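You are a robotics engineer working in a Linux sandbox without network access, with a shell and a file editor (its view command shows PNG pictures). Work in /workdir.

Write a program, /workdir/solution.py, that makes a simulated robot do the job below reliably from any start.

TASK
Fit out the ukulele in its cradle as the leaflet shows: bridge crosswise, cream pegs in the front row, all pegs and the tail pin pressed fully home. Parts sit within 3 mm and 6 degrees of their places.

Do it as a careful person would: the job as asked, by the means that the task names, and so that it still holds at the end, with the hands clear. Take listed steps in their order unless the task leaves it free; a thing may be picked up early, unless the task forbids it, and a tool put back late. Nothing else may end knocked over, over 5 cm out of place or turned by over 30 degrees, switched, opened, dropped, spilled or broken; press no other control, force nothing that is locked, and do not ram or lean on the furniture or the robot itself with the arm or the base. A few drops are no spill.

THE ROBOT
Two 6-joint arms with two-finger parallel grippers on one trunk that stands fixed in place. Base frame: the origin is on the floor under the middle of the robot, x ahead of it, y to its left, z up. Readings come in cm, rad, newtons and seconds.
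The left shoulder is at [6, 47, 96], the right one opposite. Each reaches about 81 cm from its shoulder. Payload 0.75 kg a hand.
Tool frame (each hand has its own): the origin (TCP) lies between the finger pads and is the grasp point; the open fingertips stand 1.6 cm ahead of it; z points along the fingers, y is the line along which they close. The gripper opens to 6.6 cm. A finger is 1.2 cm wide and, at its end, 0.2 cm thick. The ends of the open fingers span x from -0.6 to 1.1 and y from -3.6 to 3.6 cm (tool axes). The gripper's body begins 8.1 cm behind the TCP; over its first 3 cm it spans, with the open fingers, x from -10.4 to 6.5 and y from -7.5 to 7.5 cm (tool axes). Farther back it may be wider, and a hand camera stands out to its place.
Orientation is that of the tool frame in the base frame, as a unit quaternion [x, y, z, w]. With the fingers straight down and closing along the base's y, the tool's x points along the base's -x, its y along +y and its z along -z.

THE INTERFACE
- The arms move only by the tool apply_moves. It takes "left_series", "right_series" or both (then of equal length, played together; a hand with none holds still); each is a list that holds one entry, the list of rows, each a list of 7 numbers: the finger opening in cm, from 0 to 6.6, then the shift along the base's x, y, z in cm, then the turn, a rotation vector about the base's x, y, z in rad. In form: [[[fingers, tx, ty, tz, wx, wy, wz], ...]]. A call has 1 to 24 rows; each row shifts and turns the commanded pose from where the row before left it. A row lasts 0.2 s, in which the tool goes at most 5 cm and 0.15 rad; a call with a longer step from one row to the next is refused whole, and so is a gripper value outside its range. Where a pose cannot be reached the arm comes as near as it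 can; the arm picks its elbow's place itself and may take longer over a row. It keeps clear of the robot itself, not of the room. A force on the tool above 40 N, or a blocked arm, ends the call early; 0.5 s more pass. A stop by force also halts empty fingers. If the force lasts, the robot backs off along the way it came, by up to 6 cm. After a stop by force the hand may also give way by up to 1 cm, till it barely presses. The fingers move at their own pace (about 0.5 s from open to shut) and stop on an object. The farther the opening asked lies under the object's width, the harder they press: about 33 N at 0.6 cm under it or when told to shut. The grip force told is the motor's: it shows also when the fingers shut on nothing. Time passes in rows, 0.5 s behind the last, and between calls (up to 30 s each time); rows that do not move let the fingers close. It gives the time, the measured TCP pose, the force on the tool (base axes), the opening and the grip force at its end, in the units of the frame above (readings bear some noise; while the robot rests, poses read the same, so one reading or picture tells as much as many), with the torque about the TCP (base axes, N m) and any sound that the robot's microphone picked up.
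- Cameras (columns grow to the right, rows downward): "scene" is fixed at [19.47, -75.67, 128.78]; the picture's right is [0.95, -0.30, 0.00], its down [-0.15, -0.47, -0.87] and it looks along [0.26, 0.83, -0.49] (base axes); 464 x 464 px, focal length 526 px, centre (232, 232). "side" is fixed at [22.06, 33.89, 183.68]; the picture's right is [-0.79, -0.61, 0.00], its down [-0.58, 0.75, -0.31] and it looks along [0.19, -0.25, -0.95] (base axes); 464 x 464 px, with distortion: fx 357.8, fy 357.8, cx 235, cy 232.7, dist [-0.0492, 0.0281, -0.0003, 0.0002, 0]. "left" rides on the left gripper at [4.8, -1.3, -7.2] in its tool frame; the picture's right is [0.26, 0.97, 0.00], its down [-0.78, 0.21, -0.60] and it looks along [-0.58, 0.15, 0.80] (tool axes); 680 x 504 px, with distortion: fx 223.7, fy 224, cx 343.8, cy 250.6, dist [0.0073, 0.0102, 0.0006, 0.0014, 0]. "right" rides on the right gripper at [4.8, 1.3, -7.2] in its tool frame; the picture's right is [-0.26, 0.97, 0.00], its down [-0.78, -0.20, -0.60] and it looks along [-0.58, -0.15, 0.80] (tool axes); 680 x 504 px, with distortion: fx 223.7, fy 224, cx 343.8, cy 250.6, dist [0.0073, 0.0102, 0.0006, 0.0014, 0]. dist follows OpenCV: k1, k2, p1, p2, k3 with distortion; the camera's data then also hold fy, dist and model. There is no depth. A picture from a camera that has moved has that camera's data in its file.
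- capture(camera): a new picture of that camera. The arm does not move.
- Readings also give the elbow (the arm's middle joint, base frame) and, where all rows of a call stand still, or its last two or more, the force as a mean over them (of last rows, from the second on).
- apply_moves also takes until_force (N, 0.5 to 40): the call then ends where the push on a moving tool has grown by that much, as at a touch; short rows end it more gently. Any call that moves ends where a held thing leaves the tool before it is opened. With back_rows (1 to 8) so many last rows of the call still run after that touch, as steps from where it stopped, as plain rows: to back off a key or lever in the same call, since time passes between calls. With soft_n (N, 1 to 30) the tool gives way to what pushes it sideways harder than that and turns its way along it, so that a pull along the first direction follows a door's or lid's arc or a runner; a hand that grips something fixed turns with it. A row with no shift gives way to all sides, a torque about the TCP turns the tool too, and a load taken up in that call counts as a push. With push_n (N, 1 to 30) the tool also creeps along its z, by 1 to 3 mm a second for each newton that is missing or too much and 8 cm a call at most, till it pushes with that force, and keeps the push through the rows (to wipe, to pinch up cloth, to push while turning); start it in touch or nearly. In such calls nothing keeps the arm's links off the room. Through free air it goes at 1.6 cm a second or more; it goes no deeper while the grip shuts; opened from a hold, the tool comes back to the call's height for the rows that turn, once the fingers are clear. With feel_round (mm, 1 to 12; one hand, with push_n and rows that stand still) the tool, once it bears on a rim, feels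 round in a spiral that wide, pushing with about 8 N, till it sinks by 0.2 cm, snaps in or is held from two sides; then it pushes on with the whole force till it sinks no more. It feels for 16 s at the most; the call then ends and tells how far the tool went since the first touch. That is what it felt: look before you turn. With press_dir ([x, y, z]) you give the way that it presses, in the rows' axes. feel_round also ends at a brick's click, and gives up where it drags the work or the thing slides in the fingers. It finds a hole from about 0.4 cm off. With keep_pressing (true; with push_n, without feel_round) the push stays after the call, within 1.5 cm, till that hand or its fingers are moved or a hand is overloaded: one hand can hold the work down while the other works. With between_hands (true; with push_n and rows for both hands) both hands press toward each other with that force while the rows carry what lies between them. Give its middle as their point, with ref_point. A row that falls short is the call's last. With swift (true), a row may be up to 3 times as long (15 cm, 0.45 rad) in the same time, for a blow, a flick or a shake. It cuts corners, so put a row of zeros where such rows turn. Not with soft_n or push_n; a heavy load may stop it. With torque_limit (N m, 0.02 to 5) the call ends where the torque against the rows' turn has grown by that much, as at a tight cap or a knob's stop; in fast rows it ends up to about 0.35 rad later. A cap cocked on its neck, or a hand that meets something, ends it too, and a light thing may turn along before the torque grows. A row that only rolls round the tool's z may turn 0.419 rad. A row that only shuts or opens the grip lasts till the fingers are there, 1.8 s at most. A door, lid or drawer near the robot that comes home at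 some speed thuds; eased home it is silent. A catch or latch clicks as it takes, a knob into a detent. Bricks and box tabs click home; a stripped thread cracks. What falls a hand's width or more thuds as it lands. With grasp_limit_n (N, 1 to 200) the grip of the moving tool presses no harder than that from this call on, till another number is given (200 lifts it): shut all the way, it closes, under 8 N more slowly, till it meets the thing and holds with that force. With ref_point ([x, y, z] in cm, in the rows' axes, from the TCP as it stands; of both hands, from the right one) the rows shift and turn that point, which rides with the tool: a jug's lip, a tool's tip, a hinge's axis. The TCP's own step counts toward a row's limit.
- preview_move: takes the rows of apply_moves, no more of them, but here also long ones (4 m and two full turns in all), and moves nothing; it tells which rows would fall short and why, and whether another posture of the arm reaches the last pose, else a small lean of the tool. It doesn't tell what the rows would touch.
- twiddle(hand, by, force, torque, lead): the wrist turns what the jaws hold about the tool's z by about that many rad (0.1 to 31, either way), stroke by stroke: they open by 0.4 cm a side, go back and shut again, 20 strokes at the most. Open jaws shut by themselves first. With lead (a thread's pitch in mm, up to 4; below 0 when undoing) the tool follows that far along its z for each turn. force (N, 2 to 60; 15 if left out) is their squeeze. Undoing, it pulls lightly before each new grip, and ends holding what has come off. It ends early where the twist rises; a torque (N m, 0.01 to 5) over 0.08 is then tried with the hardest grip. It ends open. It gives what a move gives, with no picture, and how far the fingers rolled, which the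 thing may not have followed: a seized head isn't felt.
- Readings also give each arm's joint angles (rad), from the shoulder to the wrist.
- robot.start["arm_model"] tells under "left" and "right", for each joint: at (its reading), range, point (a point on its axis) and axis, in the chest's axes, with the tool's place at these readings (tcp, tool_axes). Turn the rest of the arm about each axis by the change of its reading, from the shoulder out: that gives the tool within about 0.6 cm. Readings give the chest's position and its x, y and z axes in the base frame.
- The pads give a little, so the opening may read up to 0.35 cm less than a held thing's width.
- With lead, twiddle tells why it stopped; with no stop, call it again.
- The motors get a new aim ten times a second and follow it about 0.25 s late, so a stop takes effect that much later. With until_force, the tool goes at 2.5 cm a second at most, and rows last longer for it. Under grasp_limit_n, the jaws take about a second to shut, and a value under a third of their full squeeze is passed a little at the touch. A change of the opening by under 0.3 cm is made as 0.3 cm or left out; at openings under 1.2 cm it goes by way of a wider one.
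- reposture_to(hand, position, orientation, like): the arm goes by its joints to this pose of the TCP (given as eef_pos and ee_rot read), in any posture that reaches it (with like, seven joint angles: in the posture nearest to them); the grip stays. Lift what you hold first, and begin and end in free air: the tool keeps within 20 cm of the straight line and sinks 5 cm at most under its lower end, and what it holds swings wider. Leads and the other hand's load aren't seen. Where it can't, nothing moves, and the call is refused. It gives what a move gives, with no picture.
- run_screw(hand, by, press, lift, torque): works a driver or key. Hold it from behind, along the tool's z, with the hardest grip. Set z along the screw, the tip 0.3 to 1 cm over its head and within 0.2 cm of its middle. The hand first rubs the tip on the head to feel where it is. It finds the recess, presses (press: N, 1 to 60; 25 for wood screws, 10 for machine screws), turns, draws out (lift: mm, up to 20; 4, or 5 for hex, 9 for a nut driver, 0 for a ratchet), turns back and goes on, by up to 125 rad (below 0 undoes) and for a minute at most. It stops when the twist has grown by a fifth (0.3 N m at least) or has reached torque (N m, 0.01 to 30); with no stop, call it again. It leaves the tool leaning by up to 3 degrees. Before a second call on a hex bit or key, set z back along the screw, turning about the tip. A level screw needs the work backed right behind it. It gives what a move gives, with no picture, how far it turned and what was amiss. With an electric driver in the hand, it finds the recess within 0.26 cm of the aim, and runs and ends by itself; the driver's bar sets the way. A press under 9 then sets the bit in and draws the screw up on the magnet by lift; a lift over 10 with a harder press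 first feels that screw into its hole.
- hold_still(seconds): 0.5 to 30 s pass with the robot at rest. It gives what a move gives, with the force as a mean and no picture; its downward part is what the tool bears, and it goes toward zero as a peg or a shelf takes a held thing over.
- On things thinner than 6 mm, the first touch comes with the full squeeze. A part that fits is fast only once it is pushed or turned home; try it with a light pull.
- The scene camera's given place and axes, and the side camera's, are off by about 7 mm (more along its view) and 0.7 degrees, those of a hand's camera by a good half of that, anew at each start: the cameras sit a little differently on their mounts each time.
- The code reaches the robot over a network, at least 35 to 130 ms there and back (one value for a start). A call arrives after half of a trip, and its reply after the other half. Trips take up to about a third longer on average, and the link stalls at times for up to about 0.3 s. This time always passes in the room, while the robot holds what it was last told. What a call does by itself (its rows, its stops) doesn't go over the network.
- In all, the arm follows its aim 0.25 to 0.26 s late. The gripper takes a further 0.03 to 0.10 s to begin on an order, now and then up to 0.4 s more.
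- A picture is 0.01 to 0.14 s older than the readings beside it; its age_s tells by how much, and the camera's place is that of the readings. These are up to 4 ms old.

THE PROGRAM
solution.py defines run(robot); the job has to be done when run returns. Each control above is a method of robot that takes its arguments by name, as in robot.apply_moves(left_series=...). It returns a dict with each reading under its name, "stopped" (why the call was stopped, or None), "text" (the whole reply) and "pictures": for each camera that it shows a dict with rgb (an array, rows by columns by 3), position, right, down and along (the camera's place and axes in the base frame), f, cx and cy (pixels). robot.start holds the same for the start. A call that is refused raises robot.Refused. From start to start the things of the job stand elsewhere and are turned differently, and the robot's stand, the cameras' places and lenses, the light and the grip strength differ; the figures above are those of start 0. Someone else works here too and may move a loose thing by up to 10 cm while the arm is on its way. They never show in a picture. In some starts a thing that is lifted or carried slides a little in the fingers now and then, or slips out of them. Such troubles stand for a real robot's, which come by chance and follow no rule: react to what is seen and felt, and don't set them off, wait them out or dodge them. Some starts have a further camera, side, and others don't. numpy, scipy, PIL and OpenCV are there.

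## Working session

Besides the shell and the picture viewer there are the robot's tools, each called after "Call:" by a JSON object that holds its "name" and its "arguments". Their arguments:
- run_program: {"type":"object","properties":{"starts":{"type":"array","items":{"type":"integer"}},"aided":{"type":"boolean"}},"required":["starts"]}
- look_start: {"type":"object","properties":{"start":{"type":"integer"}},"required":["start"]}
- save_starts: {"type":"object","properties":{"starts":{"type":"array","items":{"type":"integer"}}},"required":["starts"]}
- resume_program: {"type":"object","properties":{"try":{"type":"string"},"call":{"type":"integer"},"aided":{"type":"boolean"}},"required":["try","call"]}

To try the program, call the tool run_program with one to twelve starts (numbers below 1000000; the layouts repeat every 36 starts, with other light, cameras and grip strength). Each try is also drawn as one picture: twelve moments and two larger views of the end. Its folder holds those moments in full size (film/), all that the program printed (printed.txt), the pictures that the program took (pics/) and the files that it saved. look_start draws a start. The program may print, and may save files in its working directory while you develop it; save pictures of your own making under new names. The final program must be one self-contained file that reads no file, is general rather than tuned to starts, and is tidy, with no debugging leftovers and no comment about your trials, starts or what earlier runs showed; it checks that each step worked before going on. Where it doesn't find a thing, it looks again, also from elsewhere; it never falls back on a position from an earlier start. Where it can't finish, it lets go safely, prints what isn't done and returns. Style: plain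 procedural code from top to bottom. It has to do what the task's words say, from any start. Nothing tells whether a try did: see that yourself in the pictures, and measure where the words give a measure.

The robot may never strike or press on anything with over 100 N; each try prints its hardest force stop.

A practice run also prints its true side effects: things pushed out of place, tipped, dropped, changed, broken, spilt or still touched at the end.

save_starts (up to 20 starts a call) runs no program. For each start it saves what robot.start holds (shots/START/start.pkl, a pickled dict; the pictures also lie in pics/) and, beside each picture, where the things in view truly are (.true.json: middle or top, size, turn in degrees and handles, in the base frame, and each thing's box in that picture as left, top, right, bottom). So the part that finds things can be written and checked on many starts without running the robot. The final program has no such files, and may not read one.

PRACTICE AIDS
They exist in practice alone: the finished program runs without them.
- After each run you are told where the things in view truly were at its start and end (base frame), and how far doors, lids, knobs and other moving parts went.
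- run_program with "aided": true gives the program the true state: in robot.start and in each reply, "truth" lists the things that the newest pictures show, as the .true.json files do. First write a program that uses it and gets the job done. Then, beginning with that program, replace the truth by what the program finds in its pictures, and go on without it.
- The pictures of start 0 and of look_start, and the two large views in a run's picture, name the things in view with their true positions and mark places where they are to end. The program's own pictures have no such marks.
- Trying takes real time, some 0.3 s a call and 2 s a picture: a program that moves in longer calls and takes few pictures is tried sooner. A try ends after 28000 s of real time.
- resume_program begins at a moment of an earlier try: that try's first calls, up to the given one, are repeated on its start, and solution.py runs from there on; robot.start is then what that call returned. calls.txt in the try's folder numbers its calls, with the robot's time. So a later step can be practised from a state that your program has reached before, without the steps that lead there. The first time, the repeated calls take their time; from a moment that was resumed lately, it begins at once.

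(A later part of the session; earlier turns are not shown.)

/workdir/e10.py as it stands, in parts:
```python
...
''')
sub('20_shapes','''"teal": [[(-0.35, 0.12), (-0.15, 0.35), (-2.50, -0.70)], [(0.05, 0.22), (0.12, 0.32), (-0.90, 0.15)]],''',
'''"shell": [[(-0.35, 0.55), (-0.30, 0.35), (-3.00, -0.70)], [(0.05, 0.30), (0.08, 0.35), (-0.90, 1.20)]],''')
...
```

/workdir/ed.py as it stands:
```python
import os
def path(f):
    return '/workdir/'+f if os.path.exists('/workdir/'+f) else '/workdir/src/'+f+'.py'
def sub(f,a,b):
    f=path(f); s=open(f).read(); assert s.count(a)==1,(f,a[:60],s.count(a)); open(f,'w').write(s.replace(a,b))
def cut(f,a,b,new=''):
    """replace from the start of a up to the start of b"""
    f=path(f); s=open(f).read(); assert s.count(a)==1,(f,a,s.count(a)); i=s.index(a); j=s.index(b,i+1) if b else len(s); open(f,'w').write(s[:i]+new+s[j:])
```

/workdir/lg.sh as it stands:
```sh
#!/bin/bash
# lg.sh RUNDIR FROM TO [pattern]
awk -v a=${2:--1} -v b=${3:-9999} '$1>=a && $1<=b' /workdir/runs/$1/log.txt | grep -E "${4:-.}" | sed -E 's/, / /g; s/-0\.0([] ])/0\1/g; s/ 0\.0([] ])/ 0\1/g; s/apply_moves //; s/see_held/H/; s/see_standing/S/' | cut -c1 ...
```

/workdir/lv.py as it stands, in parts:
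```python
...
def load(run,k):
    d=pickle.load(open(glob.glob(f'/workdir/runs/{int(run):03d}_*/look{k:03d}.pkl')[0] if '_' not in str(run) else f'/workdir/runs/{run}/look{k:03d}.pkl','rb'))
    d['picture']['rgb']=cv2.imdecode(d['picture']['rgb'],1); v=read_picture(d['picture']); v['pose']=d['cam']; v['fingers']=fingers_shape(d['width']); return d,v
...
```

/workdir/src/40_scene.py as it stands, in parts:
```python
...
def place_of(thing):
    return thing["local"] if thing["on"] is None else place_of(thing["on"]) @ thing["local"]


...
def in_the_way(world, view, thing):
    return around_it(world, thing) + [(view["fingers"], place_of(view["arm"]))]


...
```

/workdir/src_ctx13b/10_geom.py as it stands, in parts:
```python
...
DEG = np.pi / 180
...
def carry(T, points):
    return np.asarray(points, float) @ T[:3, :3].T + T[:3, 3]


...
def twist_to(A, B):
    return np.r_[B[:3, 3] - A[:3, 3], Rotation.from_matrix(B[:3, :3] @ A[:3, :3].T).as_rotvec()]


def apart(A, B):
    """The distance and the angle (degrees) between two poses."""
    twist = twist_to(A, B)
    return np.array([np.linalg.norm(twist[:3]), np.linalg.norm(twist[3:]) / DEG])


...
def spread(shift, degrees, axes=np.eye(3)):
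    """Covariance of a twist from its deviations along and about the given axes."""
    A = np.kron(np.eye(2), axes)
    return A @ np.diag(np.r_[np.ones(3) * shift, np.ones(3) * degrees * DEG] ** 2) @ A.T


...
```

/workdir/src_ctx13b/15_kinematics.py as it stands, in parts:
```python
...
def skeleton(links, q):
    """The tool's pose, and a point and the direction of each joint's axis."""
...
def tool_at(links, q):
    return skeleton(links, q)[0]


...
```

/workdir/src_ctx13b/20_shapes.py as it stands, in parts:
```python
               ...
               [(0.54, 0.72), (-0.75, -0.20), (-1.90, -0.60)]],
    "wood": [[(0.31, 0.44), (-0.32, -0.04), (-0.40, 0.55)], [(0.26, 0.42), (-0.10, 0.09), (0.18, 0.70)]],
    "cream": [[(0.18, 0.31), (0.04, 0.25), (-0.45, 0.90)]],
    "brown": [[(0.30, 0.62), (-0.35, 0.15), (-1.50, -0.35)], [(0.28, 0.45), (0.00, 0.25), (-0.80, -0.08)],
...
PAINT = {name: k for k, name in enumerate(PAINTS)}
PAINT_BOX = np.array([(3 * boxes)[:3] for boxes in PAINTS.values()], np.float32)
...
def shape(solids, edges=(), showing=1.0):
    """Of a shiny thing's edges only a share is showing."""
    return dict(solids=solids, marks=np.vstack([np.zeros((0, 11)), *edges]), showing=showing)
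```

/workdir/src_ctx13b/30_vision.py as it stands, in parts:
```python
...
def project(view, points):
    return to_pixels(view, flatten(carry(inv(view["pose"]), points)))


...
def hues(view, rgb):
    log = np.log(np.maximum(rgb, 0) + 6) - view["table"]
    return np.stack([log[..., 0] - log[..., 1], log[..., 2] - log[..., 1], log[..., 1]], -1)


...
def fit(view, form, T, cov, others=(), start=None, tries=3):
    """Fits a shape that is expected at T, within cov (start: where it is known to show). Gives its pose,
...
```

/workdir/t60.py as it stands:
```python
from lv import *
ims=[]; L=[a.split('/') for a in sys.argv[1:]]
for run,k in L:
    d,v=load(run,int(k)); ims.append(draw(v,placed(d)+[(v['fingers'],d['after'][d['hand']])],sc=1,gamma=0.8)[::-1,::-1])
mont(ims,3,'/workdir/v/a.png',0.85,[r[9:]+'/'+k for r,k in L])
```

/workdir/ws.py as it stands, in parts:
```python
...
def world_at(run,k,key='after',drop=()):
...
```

View /workdir/v/a.png

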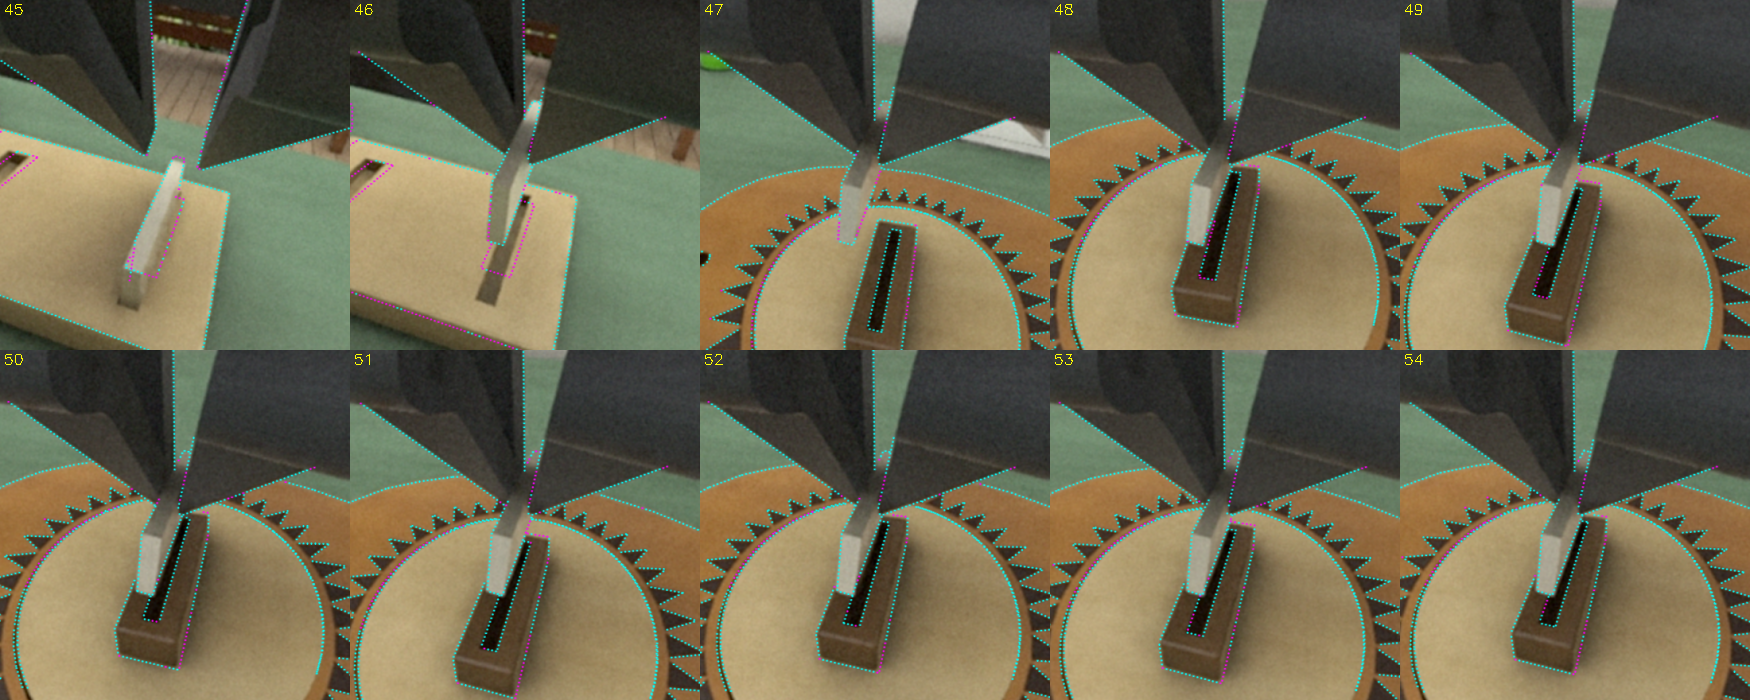

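```bash
cd /workdir; cat src/15_kinematics.py src/10_geom.py; cat > t76.py <<'EOF'
"""misreading: base-fixed vs tool-fixed"""
from lv import *
import os
def data(run):
    links={m['hand']:m['links'] for m in pickle.load(open(f'runs/{run}/moves.pkl','rb'))}; out={'left':[],'right':[]}
    for f in sorted(glob.glob(f'runs/{run}/look*.pkl')):
        D=pickle.load(open(f,'rb')); h=D['hand']; u=[x[3] for x in D['fits'] if x[0]=='ukulele']
        if u and max(x['count'] for x in u)>300 and max(x['share'] for x in u)>0.75:
            T=tool_at(links[h],D['q']); out[h].append((int(f[-7:-4]),D['q'],T,twist_to(T,D['after'][h]),links[h]))
    return out
if __name__=='__main__':
  for run in sys.argv[1:]:
    for h,rows in data(run).items():
        if len(rows)<12: continue
        y=np.concatenate([r[3][3:] for r in rows])/DEG
        A0=np.vstack([np.eye(3) for r in rows]); A1=np.vstack([np.c_[np.eye(3),r[2][:3,:3]] for r in rows])
        A2=np.vstack([np.c_[skeleton(r[4],r[1])[2].T,r[2][:3,:3],np.eye(3)] for r in rows])
        res=[]
        for A in (A0,A1,A2):
            x=np.linalg.solve(A.T@A+0.02*np.eye(A.shape[1]),A.T@y); e=(y-A@x).reshape(-1,3); res.append((x,np.sqrt((e**2).sum(1).mean()),np.linalg.norm(e,axis=1).max()))
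        print(run[9:],h,len(rows),'roll %.1f..%.1f'%(min(r[1][5] for r in rows),max(r[1][5] for r in rows)),'rms',' '.join('%.1f/%.1f'%r[1:] for r in res),'tool',res[1][0][3:].round(1),'joints',res[2][0][:6].round(1))
EOF
python3 t76.py 039_start256 039_start257 039_start258 039_start261 039_start263 039_start271 038_start231 038_start233
```

```text
# ---------------------------------------------------------------- arm kinematics

TURNING = [0, 1, 3, 4, 5, 6]
WRIST_AXES = np.array([[0.0, 0.0, 1.0], [0.0, 1.0, 0.0], [-1.0, 0.0, 0.0]])


def about(axis, angles):
    return turn(np.multiply.outer(angles, np.eye(3)[axis]))


def links_of(start, hand):
    """Lengths and joint limits of an arm, from the robot's own model."""
    model = start["arm_model"][hand]
    points, at = np.array(model["point"]), np.array(model["at"])
    upper, ahead = points[3] - points[1], np.cross(model["axis"][1], UP)
    return dict(shoulder=points[1] + start["chest position"], upper=np.linalg.norm(upper),
                rest=np.arctan2(upper[2], upper @ ahead) + at[1], fore=np.linalg.norm(points[5] - points[3]),
                hand=np.linalg.norm(model["tcp"] - points[5]), sense=model["axis"][0][2], limits=np.array(model["range"])[TURNING])


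def skeleton(links, q):
    """The tool's pose, and a point and the direction of each joint's axis."""
    s = links["sense"]
    waist = about(2, s * q[0])
    fore = waist @ about(1, q[1] + q[2] - np.pi / 2) @ about(0, s * q[3])
    hand = fore @ about(1, q[4]) @ about(0, s * q[5])
    elbow = links["shoulder"] + links["upper"] * (waist @ about(1, q[1] - links["rest"]))[:, 0]
    wrist = elbow + links["fore"] * fore[:, 0]
    points = np.array([links["shoulder"], links["shoulder"], elbow, wrist, wrist, wrist])
    axes = np.array([s * UP, waist[:, 1], waist[:, 1], s * fore[:, 0], fore[:, 1], s * hand[:, 0]])
    return pose(wrist + links["hand"] * hand[:, 0], hand @ WRIST_AXES), points, axes


def tool_at(links, q):
    return skeleton(links, q)[0]


def within_reach(links, q, bend):
    """The joints inside their limits, the hand drawn in till the elbow has that bend at least."""
    q = q + max(0, bend - q[2]) * np.array([0, -0.5, 1, 0, -0.5, 0])
    return np.clip(q, links["limits"][:, 0] + 0.04, links["limits"][:, 1] - 0.04)


def joints_for(links, T):
    """Joint angles, elbow up, for one tool pose or a stack of them. Out of reach the elbow comes out straight."""
    s, a, b = links["sense"], links["upper"], links["fore"]
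    wrist = T[..., :3, 3] - links["hand"] * T[..., :3, 2] - links["shoulder"]
    far = np.linalg.norm(wrist, axis=-1)
    bearing, rise = np.arctan2(wrist[..., 1], wrist[..., 0]), np.arcsin(wrist[..., 2] / far)
    upper = rise + np.arccos(np.clip((a * a + far * far - b * b) / (2 * a * far), -1, 1))
    fore = rise - np.arccos(np.clip((b * b + far * far - a * a) / (2 * b * far), -1, 1))
    M = np.swapaxes(about(2, bearing) @ about(1, -fore), -1, -2) @ T[..., :3, :3] @ WRIST_AXES.T
    shoulder = links["rest"] - upper
    return np.stack([s * bearing, shoulder, np.pi / 2 - fore - shoulder, s * np.arctan2(M[..., 1, 0], -M[..., 2, 0]),
                     np.arccos(np.clip(M[..., 0, 0], -1, 1)), s * np.arctan2(M[..., 0, 1], M[..., 0, 2])], -1)


# ---------------------------------------------------------------- poses (4 x 4 matrices, cm)

UP = np.array([0.0, 0.0, 1.0])
DEG = np.pi / 180


def unit(v):
    v = np.asarray(v, float)
    return v / np.maximum(np.linalg.norm(v, axis=-1, keepdims=True), 1e-12)


def pose(place=(0, 0, 0), axes=np.eye(3)):
    T = np.eye(4)
    T[:3, :3], T[:3, 3] = axes, place
    return T


def turn(rotvec):
    return Rotation.from_rotvec(np.reshape(rotvec, (-1, 3))).as_matrix().reshape(np.shape(rotvec) + (3,))


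def spin(axis, degrees):
    return pose(axes=turn(np.eye(3)["xyz".index(axis)] * degrees * DEG))


def inv(T):
    return pose(-T[:3, :3].T @ T[:3, 3], T[:3, :3].T)


def carry(T, points):
    return np.asarray(points, float) @ T[:3, :3].T + T[:3, 3]


def shifted(T, shift):
    return pose(T[:3, 3] + shift, T[:3, :3])


def twisted(T, twist):
    """T shifted by twist[:3] and turned by twist[3:] about its own origin, in the outer axes."""
    return pose(T[:3, 3] + twist[:3], turn(twist[3:]) @ T[:3, :3])


def twist_to(A, B):
    return np.r_[B[:3, 3] - A[:3, 3], Rotation.from_matrix(B[:3, :3] @ A[:3, :3].T).as_rotvec()]


def apart(A, B):
    """The distance and the angle (degrees) between two poses."""
    twist = twist_to(A, B)
    return np.array([np.linalg.norm(twist[:3]), np.linalg.norm(twist[3:]) / DEG])


def skew(v):
    v = np.asarray(v, float)
    o = np.zeros(v.shape[:-1])
    rows = [[o, -v[..., 2], v[..., 1]], [v[..., 2], o, -v[..., 0]], [-v[..., 1], v[..., 0], o]]
    return np.stack([np.stack(r, -1) for r in rows], -2)


def spread(shift, degrees, axes=np.eye(3)):
    """Covariance of a twist from its deviations along and about the given axes."""
    A = np.kron(np.eye(2), axes)
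    return A @ np.diag(np.r_[np.ones(3) * shift, np.ones(3) * degrees * DEG] ** 2) @ A.T


def lever(cov, arm):
    """The covariance of a twist, taken about a point that lies `arm` from its pivot."""
    A = np.eye(6)
    A[:3, 3:] = -skew(arm)
    return A @ cov @ A.T


def heading(T):
    return np.arctan2(T[1, 0], T[0, 0]) / DEG


def lean(T):
    return np.arccos(np.clip(T[2, 2], -1, 1)) / DEG


256 left 29 roll -1.5..1.0 rms 0.6/1.1 0.6/1.0 0.3/0.7 tool [ 0.2 -0.3  1.1] joints [ 0.  -0.1 -0.1  0.5  1.7 -0.4]
256 right 19 roll -2.1..0.4 rms 1.1/2.4 1.0/1.9 0.2/0.4 tool [-0.4  0.3  1.1] joints [ 0.1 -0.1 -0.1 -1.1 -1.7  0.4]
257 left 38 roll -1.6..1.0 rms 0.7/2.1 0.7/2.2 0.4/1.3 tool [ 0.2 -0.  -0.2] joints [-0.4 -0.4 -0.4  3.1 -0.5  0.2]
257 right 23 roll -1.4..0.7 rms 0.7/1.2 0.6/1.1 0.2/0.5 tool [-0.4 -0.   1.5] joints [-0.1 -0.1 -0.1  0.9  1.6  0.9]
258 left 95 roll -2.0..2.7 rms 3.0/11.6 1.1/6.6 1.0/6.3 tool [-0.  -0.2 -6.4] joints [ 0.4  0.3  0.3  1.4 -0.7  3.5]
258 right 37 roll -2.9..0.5 rms 2.0/4.4 1.2/2.6 0.9/2.5 tool [-0.4  0.3  3.3] joints [ 0.3  1.   1.  -3.4  0.6  1.7]
261 left 35 roll -1.5..1.0 rms 0.6/1.0 0.6/0.8 0.2/0.5 tool [ 0.5 -0.  -0.5] joints [ 0.1 -0.4 -0.4 -2.2  1.4  0.2]
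261 right 15 roll -0.1..0.5 rms 0.7/1.2 0.4/0.6 0.2/0.2 tool [-0.2 -1.1 -2.6] joints [-0.   0.   0.   0.9 -1.8 -1.1]
263 left 47 roll -1.5..1.2 rms 1.1/1.7 0.8/2.2 0.6/2.3 tool [ 0.2 -0.4  3.4] joints [-0.5  0.   0.  -0.3  1.8 -1.7]
263 right 16 roll -0.2..0.5 rms 0.5/0.9 0.4/0.9 0.3/0.8 tool [ 0.5 -0.1 -0.2] joints [ 0.5  0.7  0.7 -1.1 -1.5  0. ]
271 left 31 roll -1.5..1.1 rms 0.6/1.2 0.6/1.2 0.3/1.2 tool [0.  0.1 0.3] joints [-0.1  0.3  0.3 -0.9  1.5 -0. ]
271 right 23 roll -0.8..0.6 rms 0.7/1.5 0.7/1.6 0.2/0.4 tool [0.1 0.6 0. ] joints [ 0.5  0.6  0.6 -2.6  0.3  0.2]
231 left 35 roll -1.4..1.2 rms 0.9/3.2 0.9/3.1 0.5/2.0 tool [-0.2  0.  -0.9] joints [-0.4 -0.9 -0.9  3.5 -1.4  0.8]
231 right 94 roll -1.6..1.6 rms 0.6/1.3 0.5/1.2 0.3/1.0 tool [-0.3  0.1  1.2] joints [-0.1 -0.3 -0.3  1.7  1.4  1. ]
233 left 69 roll -1.4..1.9 rms 1.2/3.9 0.6/4.1 0.5/3.9 tool [ 0.2 -0.   4.4] joints [-0.2  0.1  0.1 -1.1  0.  -2.3]
233 right 27 roll -2.1..0.7 rms 1.6/2.3 0.5/1.1 0.3/0.7 tool [-0.1  0.   5.1] joints [ 0.1 -0.1 -0.1  0.9 -1.1  2.5]
```

```bash
cd /workdir; cat > /tmp/x.py <<'EOF'
import sys; sys.path.insert(0,'/workdir')
from lv import *
for run,ks in (('039_start257',(44,45,46,47,48,49,50,56)),('038_start231',(41,42,43,44,45,57,59)),('039_start258',(35,36,37))):
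    M=pickle.load(open(f'runs/{run}/moves.pkl','rb')); L={m['hand']:m['links'] for m in M}
    for k in ks:
        D,v=load(run,k); h=D['hand']; T=tool_at(L[h],D['q'])
        print(run[9:],k,D['q'].round(2),'mis',(twist_to(T,D['before'][h])[3:]/DEG).round(1),(twist_to(T,D['after'][h])[3:]/DEG).round(1),'tool z',T[:3,2].round(2),T[:3,3].round(1))
    for m in M:
        if m['look'] in (ks[-2]+1,): print('   move to',m['path'][-1].round(2),'got',m['q'].round(2),m['ran'])
print(L['left']['limits'].T)
EOF
python3 /tmp/x.py
```

```text
257 44 [ 0.41  0.72  1.42  0.16  1.58 -2.82] mis [-2.6  1.   2.7] [-2.5  6.3  3.2] tool z [-0.56  0.06 -0.83] [40.5 28.7 81.9]
257 45 [ 0.43  0.66  1.6   0.15  1.36 -2.8 ] mis [-2.5  6.5  3.3] [-2.2  6.2  3.3] tool z [-0.48  0.06 -0.88] [38.4 28.8 79.2]
257 46 [ 0.43  0.68  1.55  0.15  1.42 -2.81] mis [-2.3  6.2  3.3] [-2.2  6.2  3.3] tool z [-0.5   0.07 -0.86] [39.  28.8 79.7]
257 47 [ 0.82  0.95  0.78 -0.52  1.18  0.87] mis [-2.3  6.1  3.3] [-3.2  1.3  1.4] tool z [ 0.51  0.13 -0.85] [55.4  7.4 86.8]
257 48 [ 0.8   1.2   0.37 -0.44  1.38  0.73] mis [-3.3  1.2  1.4] [-3.2  1.2  1.2] tool z [ 0.43  0.15 -0.89] [56.5  6.9 83.5]
257 49 [ 0.8   1.18  0.39 -0.44  1.36  0.78] mis [-3.2  1.1  1.3] [-3.2  1.2  1.2] tool z [ 0.44  0.14 -0.88] [56.6  6.7 84.1]
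257 50 [ 0.8   1.17  0.43 -0.44  1.34  0.79] mis [-3.3  1.1  1.3] [-3.2  1.2  1.3] tool z [ 0.43  0.15 -0.89] [56.3  6.9 83.3]
257 56 [ 0.81  1.06  0.7  -0.51  1.15  0.9 ] mis [-3.3  1.1  1.4] [-3.2  1.2  1.6] tool z [ 0.5   0.13 -0.86] [56.3  7.1 82.5]
   move to [ 0.8   1.18  0.4  -0.44  1.36  0.79] got [ 0.8   1.19  0.38 -0.44  1.37  0.79] True
   move to [ 0.8   1.18  0.4  -0.44  1.36  0.79] got [ 0.8   1.18  0.39 -0.44  1.37  0.78] True
   move to [ 0.8   1.18  0.4  -0.44  1.36  0.79] got [ 0.8   1.19  0.38 -0.44  1.37  0.78] True
   move to [ 0.8   1.18  0.4  -0.44  1.36  0.79] got [ 0.8   1.19  0.37 -0.44  1.37  0.78] True
231 41 [ 0.57  0.62  1.7   0.21  1.3  -2.73] mis [-2.1  5.8  4.2] [-1.9  5.5  4.4] tool z [-0.48  0.07 -0.87] [33.6 24.4 79.3]
231 42 [ 0.57  0.62  1.67  0.21  1.35 -2.73] mis [-1.9  5.6  4.3] [-1.9  5.5  4.4] tool z [-0.5   0.08 -0.86] [33.6 24.3 80. ]
231 43 [ 0.98  0.86  0.98 -0.66  1.07  1.1 ] mis [-1.9  5.5  4.3] [-5.   2.2  1.9] tool z [ 0.6   0.07 -0.8 ] [49.1  2.5 87.3]
231 44 [ 0.92  1.18  0.4  -0.48  1.4   0.85] mis [-5.   2.1  1.8] [-4.9  1.7  1.7] tool z [ 0.46  0.14 -0.88] [51.6  2.1 84.5]
231 45 [ 0.92  1.19  0.38 -0.47  1.42  0.85] mis [-4.9  1.6  1.6] [-5.   1.7  1.7] tool z [ 0.45  0.15 -0.88] [51.4  2.1 84.1]
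231 57 [ 0.98  0.98  0.75 -0.71  1.22  1.11] mis [-5.1  1.8  2. ] [-5.   2.1  1.3] tool z [ 0.63  0.16 -0.76] [50.8  2.1 87.5]
231 59 [ 0.99  1.04  0.8  -0.75  1.16  1.2 ] mis [-5.   2.1  1.5] [-5.   2.2  1.6] tool z [ 0.63  0.17 -0.75] [50.5  2.2 82.8]
   move to [ 0.98  1.04  0.77 -0.74  1.17  1.18] got [ 0.98  1.03  0.8  -0.74  1.16  1.19] True
258 35 [ 0.42  0.72  1.42  0.14  1.61 -2.84] mis [-3.3  0.1  5.5] [2.8 5.6 5.6] tool z [-0.57  0.11 -0.82] [39.8 28.8 82.3]
258 36 [ 0.41  0.64  1.63  0.2   1.34 -2.91] mis [2.6 5.8 5.6] [2.6 5.6 5.9] tool z [-0.48  0.   -0.87] [38.1 28.6 79.5]
258 37 [ 0.41  0.66  1.59  0.19  1.39 -2.91] mis [2.5 5.8 5.8] [2.6 5.6 5.9] tool z [-0.5   0.01 -0.87] [38.5 28.6 79.9]
   move to [ 0.41  0.72  1.59  0.2   1.33 -2.93] got [ 0.41  0.72  1.59  0.2   1.33 -2.92] True
   move to [ 0.41  0.72  1.59  0.2   1.33 -2.93] got [ 0.41  0.72  1.58  0.2   1.33 -2.93] True
   move to [ 0.41  0.66  1.58  0.2   1.4  -2.92] got [ 0.41  0.66  1.58  0.19  1.39 -2.92] True
[[-3.054 -1.815  0.035 -3.054 -1.833 -3.054]
 [ 3.054  1.222  3.107  3.054  2.199  3.054]]
```

```bash
cd /workdir; rm -f v/a.png; python3 lv.py 039_start257 44 45 c=block r=170 n=2 s=560; cp v/a.png /tmp/p1.png;  python3 lv.py 039_start258 35 c=block r=170 n=1 s=560; python3 - <<'EOF'
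import cv2,numpy as np
a=cv2.imread('/tmp/p1.png'); b=cv2.imread('/workdir/v/a.png'); cv2.imwrite('/workdir/v/a.png',np.hstack([a,b]))
EOF
```

```text
(no output)
```

View /workdir/v/a.png

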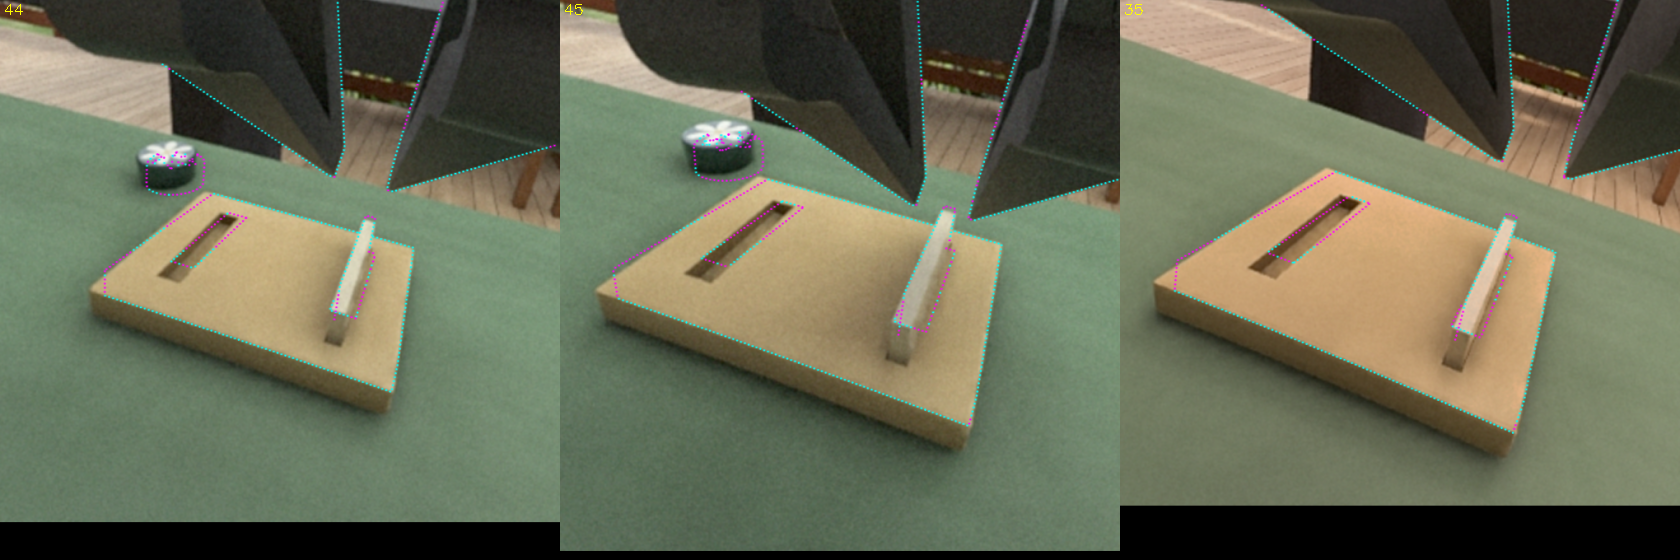

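```bash
cd /workdir; cat > /tmp/x.py <<'EOF'
import sys; sys.path.insert(0,'/workdir')
from lv import *
import os
# wall hues below the fitted near edge
for run,k in (('039_start257',44),('039_start257',45),('039_start258',35),('038_start231',40),('039_start261',33),('039_start263',44),('039_start271',38),('038_start233',132),('038_start228',41),('036_start200',38)):
    D,v=load(run,k); hue=hues(v,cv2.GaussianBlur(v['rgb'],(0,0),0.7)); T=D['after']['block']
    e=np.array([[3,0,0],[-3,0,0]]); P=carry(T,e); p=P[np.argmin(np.linalg.norm(P-v['pose'][:3,3],axis=1))]
    x,y=project(v,p).round().astype(int); print(run[9:],k,' '.join('%.2f,%.2f,%.2f'%tuple(hue[y+d,x]) for d in (4,-3,-7,-11,-14,-20)))
EOF
python3 /tmp/x.py
```

```text
257 44 0.37,-0.12,0.18 0.34,-0.22,-0.53 0.35,-0.23,-0.67 0.33,-0.26,-0.81 0.26,-0.14,-0.98 0.03,0.01,-0.65
257 45 0.35,-0.12,0.07 0.36,-0.21,-0.54 0.37,-0.20,-0.67 0.34,-0.24,-0.71 0.35,-0.20,-0.80 -0.02,-0.09,-1.15
258 35 0.35,-0.12,0.13 0.34,-0.26,-0.72 0.33,-0.27,-0.84 0.33,-0.24,-0.89 0.32,-0.29,-1.00 0.02,-0.06,-1.40
231 40 0.36,-0.11,0.16 0.34,-0.24,-0.67 0.33,-0.23,-0.80 0.32,-0.21,-0.86 0.32,-0.25,-0.98 0.05,-0.00,-1.05
261 33 0.36,-0.13,0.17 0.35,-0.26,-0.58 0.34,-0.29,-0.70 0.35,-0.26,-0.73 0.34,-0.30,-0.82 0.12,-0.16,-1.35
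263 44 0.36,-0.12,0.08 0.32,-0.26,-0.79 0.32,-0.23,-0.90 0.32,-0.25,-0.95 0.30,-0.23,-1.04 0.02,-0.10,-1.16
271 38 0.35,-0.12,0.15 0.33,-0.23,-0.62 0.33,-0.23,-0.72 0.34,-0.21,-0.78 0.33,-0.24,-0.89 0.04,-0.01,-1.07
233 132 0.36,-0.12,0.14 0.33,-0.25,-0.65 0.33,-0.26,-0.75 0.33,-0.26,-0.81 0.33,-0.29,-0.91 0.04,-0.07,-1.15
228 41 0.35,-0.11,-0.17 0.32,-0.24,-0.71 0.31,-0.23,-0.84 0.32,-0.24,-0.91 0.32,-0.24,-0.94 0.25,-0.17,-1.47
200 38 0.38,-0.14,0.17 0.34,-0.25,-0.56 0.37,-0.25,-0.71 0.37,-0.26,-0.77 0.37,-0.27,-0.89 0.03,-0.04,-1.14
```

```bash
cd /workdir; python3 - <<'EOF'
from ed import *
sub('20_shapes','''[(0.26, 0.42), (-0.10, 0.09), (0.18, 0.70)]],
''','''[(0.26, 0.42), (-0.10, 0.09), (0.18, 0.70)],
             [(0.29, 0.40), (-0.35, -0.16), (-1.10, -0.40)]],
''')
EOF
cat > t77.py <<'EOF'
"""refits wood things with and without the shade box"""
from ws import *
import os,collections
NEW=PAINT_BOX.copy(); OLD=PAINT_BOX.copy(); OLD[PAINT['wood'],2]=OLD[PAINT['wood'],0]
R=collections.defaultdict(list)
for run in sys.argv[1:]:
    for f in sorted(glob.glob(f'runs/{run}/look*.pkl')):
        k=int(f[-7:-4]); D=pickle.load(open(f,'rb'))
        for n in ('block','rack','soundboard'):
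            F=[x for x in D['fits'] if x[0]==n and x[3]['count']>60]
            if not F or n not in D['after'] or (n=='rack' and k%4): continue
            res=[]
            for box in (OLD,NEW):
                PAINT_BOX[:]=box; w,v,D=world_at(run,k); t=w['things'][n]
                res.append(fit(v,t['form'],place_of(t),spread(0.4,3),in_the_way(w,v,t)))
            d=apart(res[0]['pose'],res[1]['pose']); R[n].append((res[0]['share'],res[1]['share']))
            if d[0]>0.15 or d[1]>1.5 or res[1]['share']<res[0]['share']-0.06: print(run[9:],k,n[:4],'%.2f>%.2f'%(res[0]['share'],res[1]['share']),d.round(1),end=' | ',flush=True)
print()
for n,v in R.items(): print(n,len(v),np.mean(v,0))
EOF
(python3 t77.py 039_start257 039_start261 039_start263 038_start231 > /tmp/r1.txt &); python3 t77.py 039_start271 039_start256 037_start216 037_start239; sleep 10; cat /tmp/r1.txt
```

```text
271 38 bloc 0.80>0.94 [0.4 6.6] | 271 39 bloc 0.78>0.94 [0.4 5.4] | 
soundboard 67 [0.865 0.866]
block 14 [0.878 0.948]
rack 16 [0.99  0.989]
257 44 bloc 0.83>0.93 [0.5 7.1] | 257 45 bloc 0.80>0.94 [0.4 6.2] | 261 0 soun 0.77>0.85 [0.4 2.3] | 261 1 soun 0.81>0.93 [0.4 2.5] | 261 33 bloc 0.80>0.93 [0.5 6.2] | 261 34 bloc 0.80>0.93 [0.4 6. ] | 263 44 bloc 0.80>0.94 [0.4 6.8] | 263 45 bloc 0.78>0.92 [0.4 5.3] | 231 0 soun 0.82>0.94 [0.4 8.1] | 231 9 soun 0.63>0.80 [0.1 4.2] | 231 36 bloc 0.87>0.84 [0.2 0.4] | 231 40 bloc 0.80>0.94 [0.5 6.4] | 231 41 bloc 0.79>0.93 [0.4 6. ] | 
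```

```bash
cd /workdir; cat > t78.py <<'EOF'
"""jumps in the hand's estimated pose, by what was fitted"""
from lv import *
import os,collections
R=collections.defaultdict(list)
for run in sorted(r for r in os.listdir('runs') if r[:3] in sys.argv[1:] and r not in('039_start258','038_start227')):
    seen=set()
    for f in sorted(glob.glob(f'runs/{run}/look*.pkl')):
        D=pickle.load(open(f,'rb')); h=D['hand']; k=int(f[-7:-4])
        if k<6: continue
        d=twist_to(D['before'][h],D['after'][h]); key=tuple(sorted({x[0][:5] for x in D['fits'] if x[3]['share']>0.5 and x[3]['count']>=12}))
        R[key].append((np.linalg.norm(d[3:])/DEG,np.linalg.norm(d[:3]),run[1:3]+'/'+run[9:]+'/%d'%k))
for key,v in sorted(R.items(),key=lambda kv:-len(kv[1])):
    if len(v)<8: continue
    v.sort(); a=np.array([x[:2] for x in v]); print(key,len(v),'deg',np.percentile(a[:,0],[50,90,98]).round(1),'cm',np.percentile(a[:,1],[50,90,98]).round(1),' '.join('%.1f %s'%(x[0],x[2]) for x in v[-3:] if x[0]>3))
EOF
python3 t78.py 037 038 039
```

```text
('cream', 'ukule') 1055 deg [0.2 0.8 1.8] cm [0.1 0.2 0.5] 3.7 37/217/189 3.8 39/262/143
('black', 'ukule') 976 deg [0.2 0.8 1.9] cm [0.1 0.2 0.5] 
('medal', 'ukule') 564 deg [0.2 1.7 3.4] cm [0.1 0.6 1. ] 4.7 38/222/102 6.5 38/222/118 6.6 38/222/120
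('nut', 'ukule') 519 deg [0.2 1.6 2.9] cm [0.1 0.4 1.1] 3.8 37/217/25 4.2 37/216/36 5.9 37/232/34
('ukule',) 517 deg [0.2 1.2 2.3] cm [0.1 0.3 0.5] 3.1 38/222/110 3.1 38/230/62 4.1 37/232/24
('tail ', 'ukule') 457 deg [0.2 1.1 2.1] cm [0.1 0.4 0.6] 3.0 38/233/164 3.3 39/269/72
('saddl', 'sound', 'ukule') 279 deg [0.2 2.1 7.1] cm [0.1 0.6 1.4] 7.4 38/233/135 8.0 38/219/59 8.9 38/222/38
('fretb', 'ukule') 237 deg [0.3 1.3 2.4] cm [0.1 0.3 0.9] 3.0 39/269/14 3.1 37/232/14 3.5 37/239/16
('sound', 'ukule') 194 deg [0.2 1.4 3.3] cm [0.1 0.4 0.9] 4.1 38/228/9 4.3 39/263/9 5.6 37/217/11
('black', 'cream', 'rack', 'ukule') 188 deg [0.5 1.7 2.2] cm [0.2 0.4 0.7] 
('cream', 'rack', 'ukule') 178 deg [0.5 1.4 1.9] cm [0.2 0.4 0.6] 
() 135 deg [0.1 0.2 0.3] cm [0.1 0.1 0.5] 
('medal',) 93 deg [0.3 1.8 2.6] cm [0.2 0.8 1.6] 3.2 38/231/72 3.5 38/222/99
('sound',) 82 deg [0.2 1.8 2.7] cm [0.1 0.7 0.9] 
('black', 'cream', 'ukule') 65 deg [0.3 1.3 2.9] cm [0.1 0.4 0.7] 3.3 39/269/104 3.5 38/233/200
('block', 'saddl') 56 deg [1.  7.  7.9] cm [0.5 1.5 1.7] 7.4 38/225/49 7.9 38/222/35 9.5 38/233/132
('fretb',) 48 deg [0.1 0.3 1. ] cm [0.1 0.2 0.7] 3.7 37/218/14
('nut',) 40 deg [0.4 1.3 1.9] cm [0.2 0.5 0.8] 
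('cream',) 36 deg [0.2 0.3 0.5] cm [0.1 0.2 0.4] 
('black', 'cream', 'tail ') 32 deg [1.1 2.6 3.8] cm [0.2 0.6 0.7] 3.7 39/266/45 4.0 38/230/46
('tail ',) 32 deg [0.1 0.2 0.3] cm [0.1 0.1 0.1] 
('cream', 'rack') 27 deg [0.7 2.2 6.8] cm [0.2 0.7 1.2] 4.9 37/224/170 8.9 37/224/169
('saddl', 'ukule') 23 deg [0.4 3.1 3.5] cm [0.1 0.3 0.7] 3.1 38/222/59 3.4 38/222/52 3.6 38/222/55
('saddl',) 21 deg [0.1 0.3 0.3] cm [0.2 0.2 0.2] 
('black', 'rack', 'tail ', 'ukule') 15 deg [0.3 2.5 2.7] cm [0.1 0.8 0.8] 
('fretb', 'medal', 'ukule') 15 deg [0.4 1.6 2.1] cm [0.2 0.6 0.7] 
('fretb', 'medal', 'nut', 'ukule') 13 deg [1.2 1.3 1.4] cm [0.1 0.7 0.8] 
('medal', 'nut', 'ukule') 11 deg [0.6 2.4 2.5] cm [0.2 0.3 0.7] 
('block', 'saddl', 'ukule') 8 deg [0.7 3.4 4.6] cm [0.1 0.7 0.8] 4.9 37/249/38
```

```bash
cd /workdir; rm -f v/a.png; python3 t60.py 037_start224/169 037_start224/170 038_start222/118 038_start222/119 037_start232/34 037_start217/11; W=150 ./lg.sh 037_start224 168 172 | grep -v sink;  W=150 ./lg.sh 038_start222 116 121 | grep -v sink;  W=150 ./lg.sh 037_start217 9 12 | grep -v sink
```

```text
169 find cream peg 4 True [42.93 -28.6 74.45] 0.14
170 S True [42.32 -28.77 74.45] rac 0.98/214 cre 0.72/31 cre 0.73/32
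171 S True [42.3 -28.78 74.45] rac 0.99/260 cre 0.83/48 cre 0.86/50
172 H -17.57 +0.95 h -0.52 -0.52 r +0.8 0 0 F [-1 1 -10] w 1.44 [1.12 0.01 4.25] uku 0.33/16 cre 0.75/35 cre 0.80/37
172 pick cream peg 4 True right cost 0.04 w 1.6 tilt 15.02 False
116 survey 4
116 survey 0
116 survey 0
116 find medallion 2 True [39.42 -21.82 74.13] 0.0
117 S True [37.62 -21.32 74.12] med 0.48/46 med 0.51/48 med 0.86/160
118 S True [37.71 -21.31 74.12] uku 0.56/56 med 0.83/135 med 0.83/135
119 H -25.80 -3.88 h -1.04 -1.00 r -0.3 -0.6 +0.0 F [9 10 -10] w 2.65 [1.08 -0.01 2.0] uku 0.19/18 uku 0.39/47 med 0.81/137
119 pick medallion 2 True right cost 1.04 w 2.8 tilt 29.12 False
120 H +0.62 -1.06 h +4.25 +4.82 r +2.0 +11.7 -0.6 F [0 0 4] w 2.65 [1.09 0 1.98] uku 0.76/479 med 0.75/121 med 0.76/126
121 H -0.07 +0.22 h +1.71 +2.03 r +0.4 +6.6 -0.2 F [6 5 6] w 2.65 [1.09 0 1.98] uku 0.82/453 med 0.80/137
9 S True [75.04 53.82 74.05] uku 0.00/0 sou 0.77/348 sou 0.77/348
10 H +0.17 +33.90 h -0.76 -0.57 r -1.3 -0.1 -65.7 F [24 0 -10] w 5.36 [1.23 0 2.29] uku 0.00/0 uku 0.00/0 sou 0.91/330
10 pick soundboard True left cost 8.04 w 5.4 tilt 43.11 False
11 H -0.68 +0.03 h +3.99 +5.40 r +3.0 +7.5 -1.3 F [-29 5 1] w 5.36 [1.24 0 2.28] uku 0.91/349 sou 0.83/317
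12 H -0.09 -0.10 h +1.19 +1.68 r +0.7 +2.8 -0.4 F [-8 1 4] w 5.36 [1.23 0 2.28] uku 0.93/559 sou 0.84/324
```

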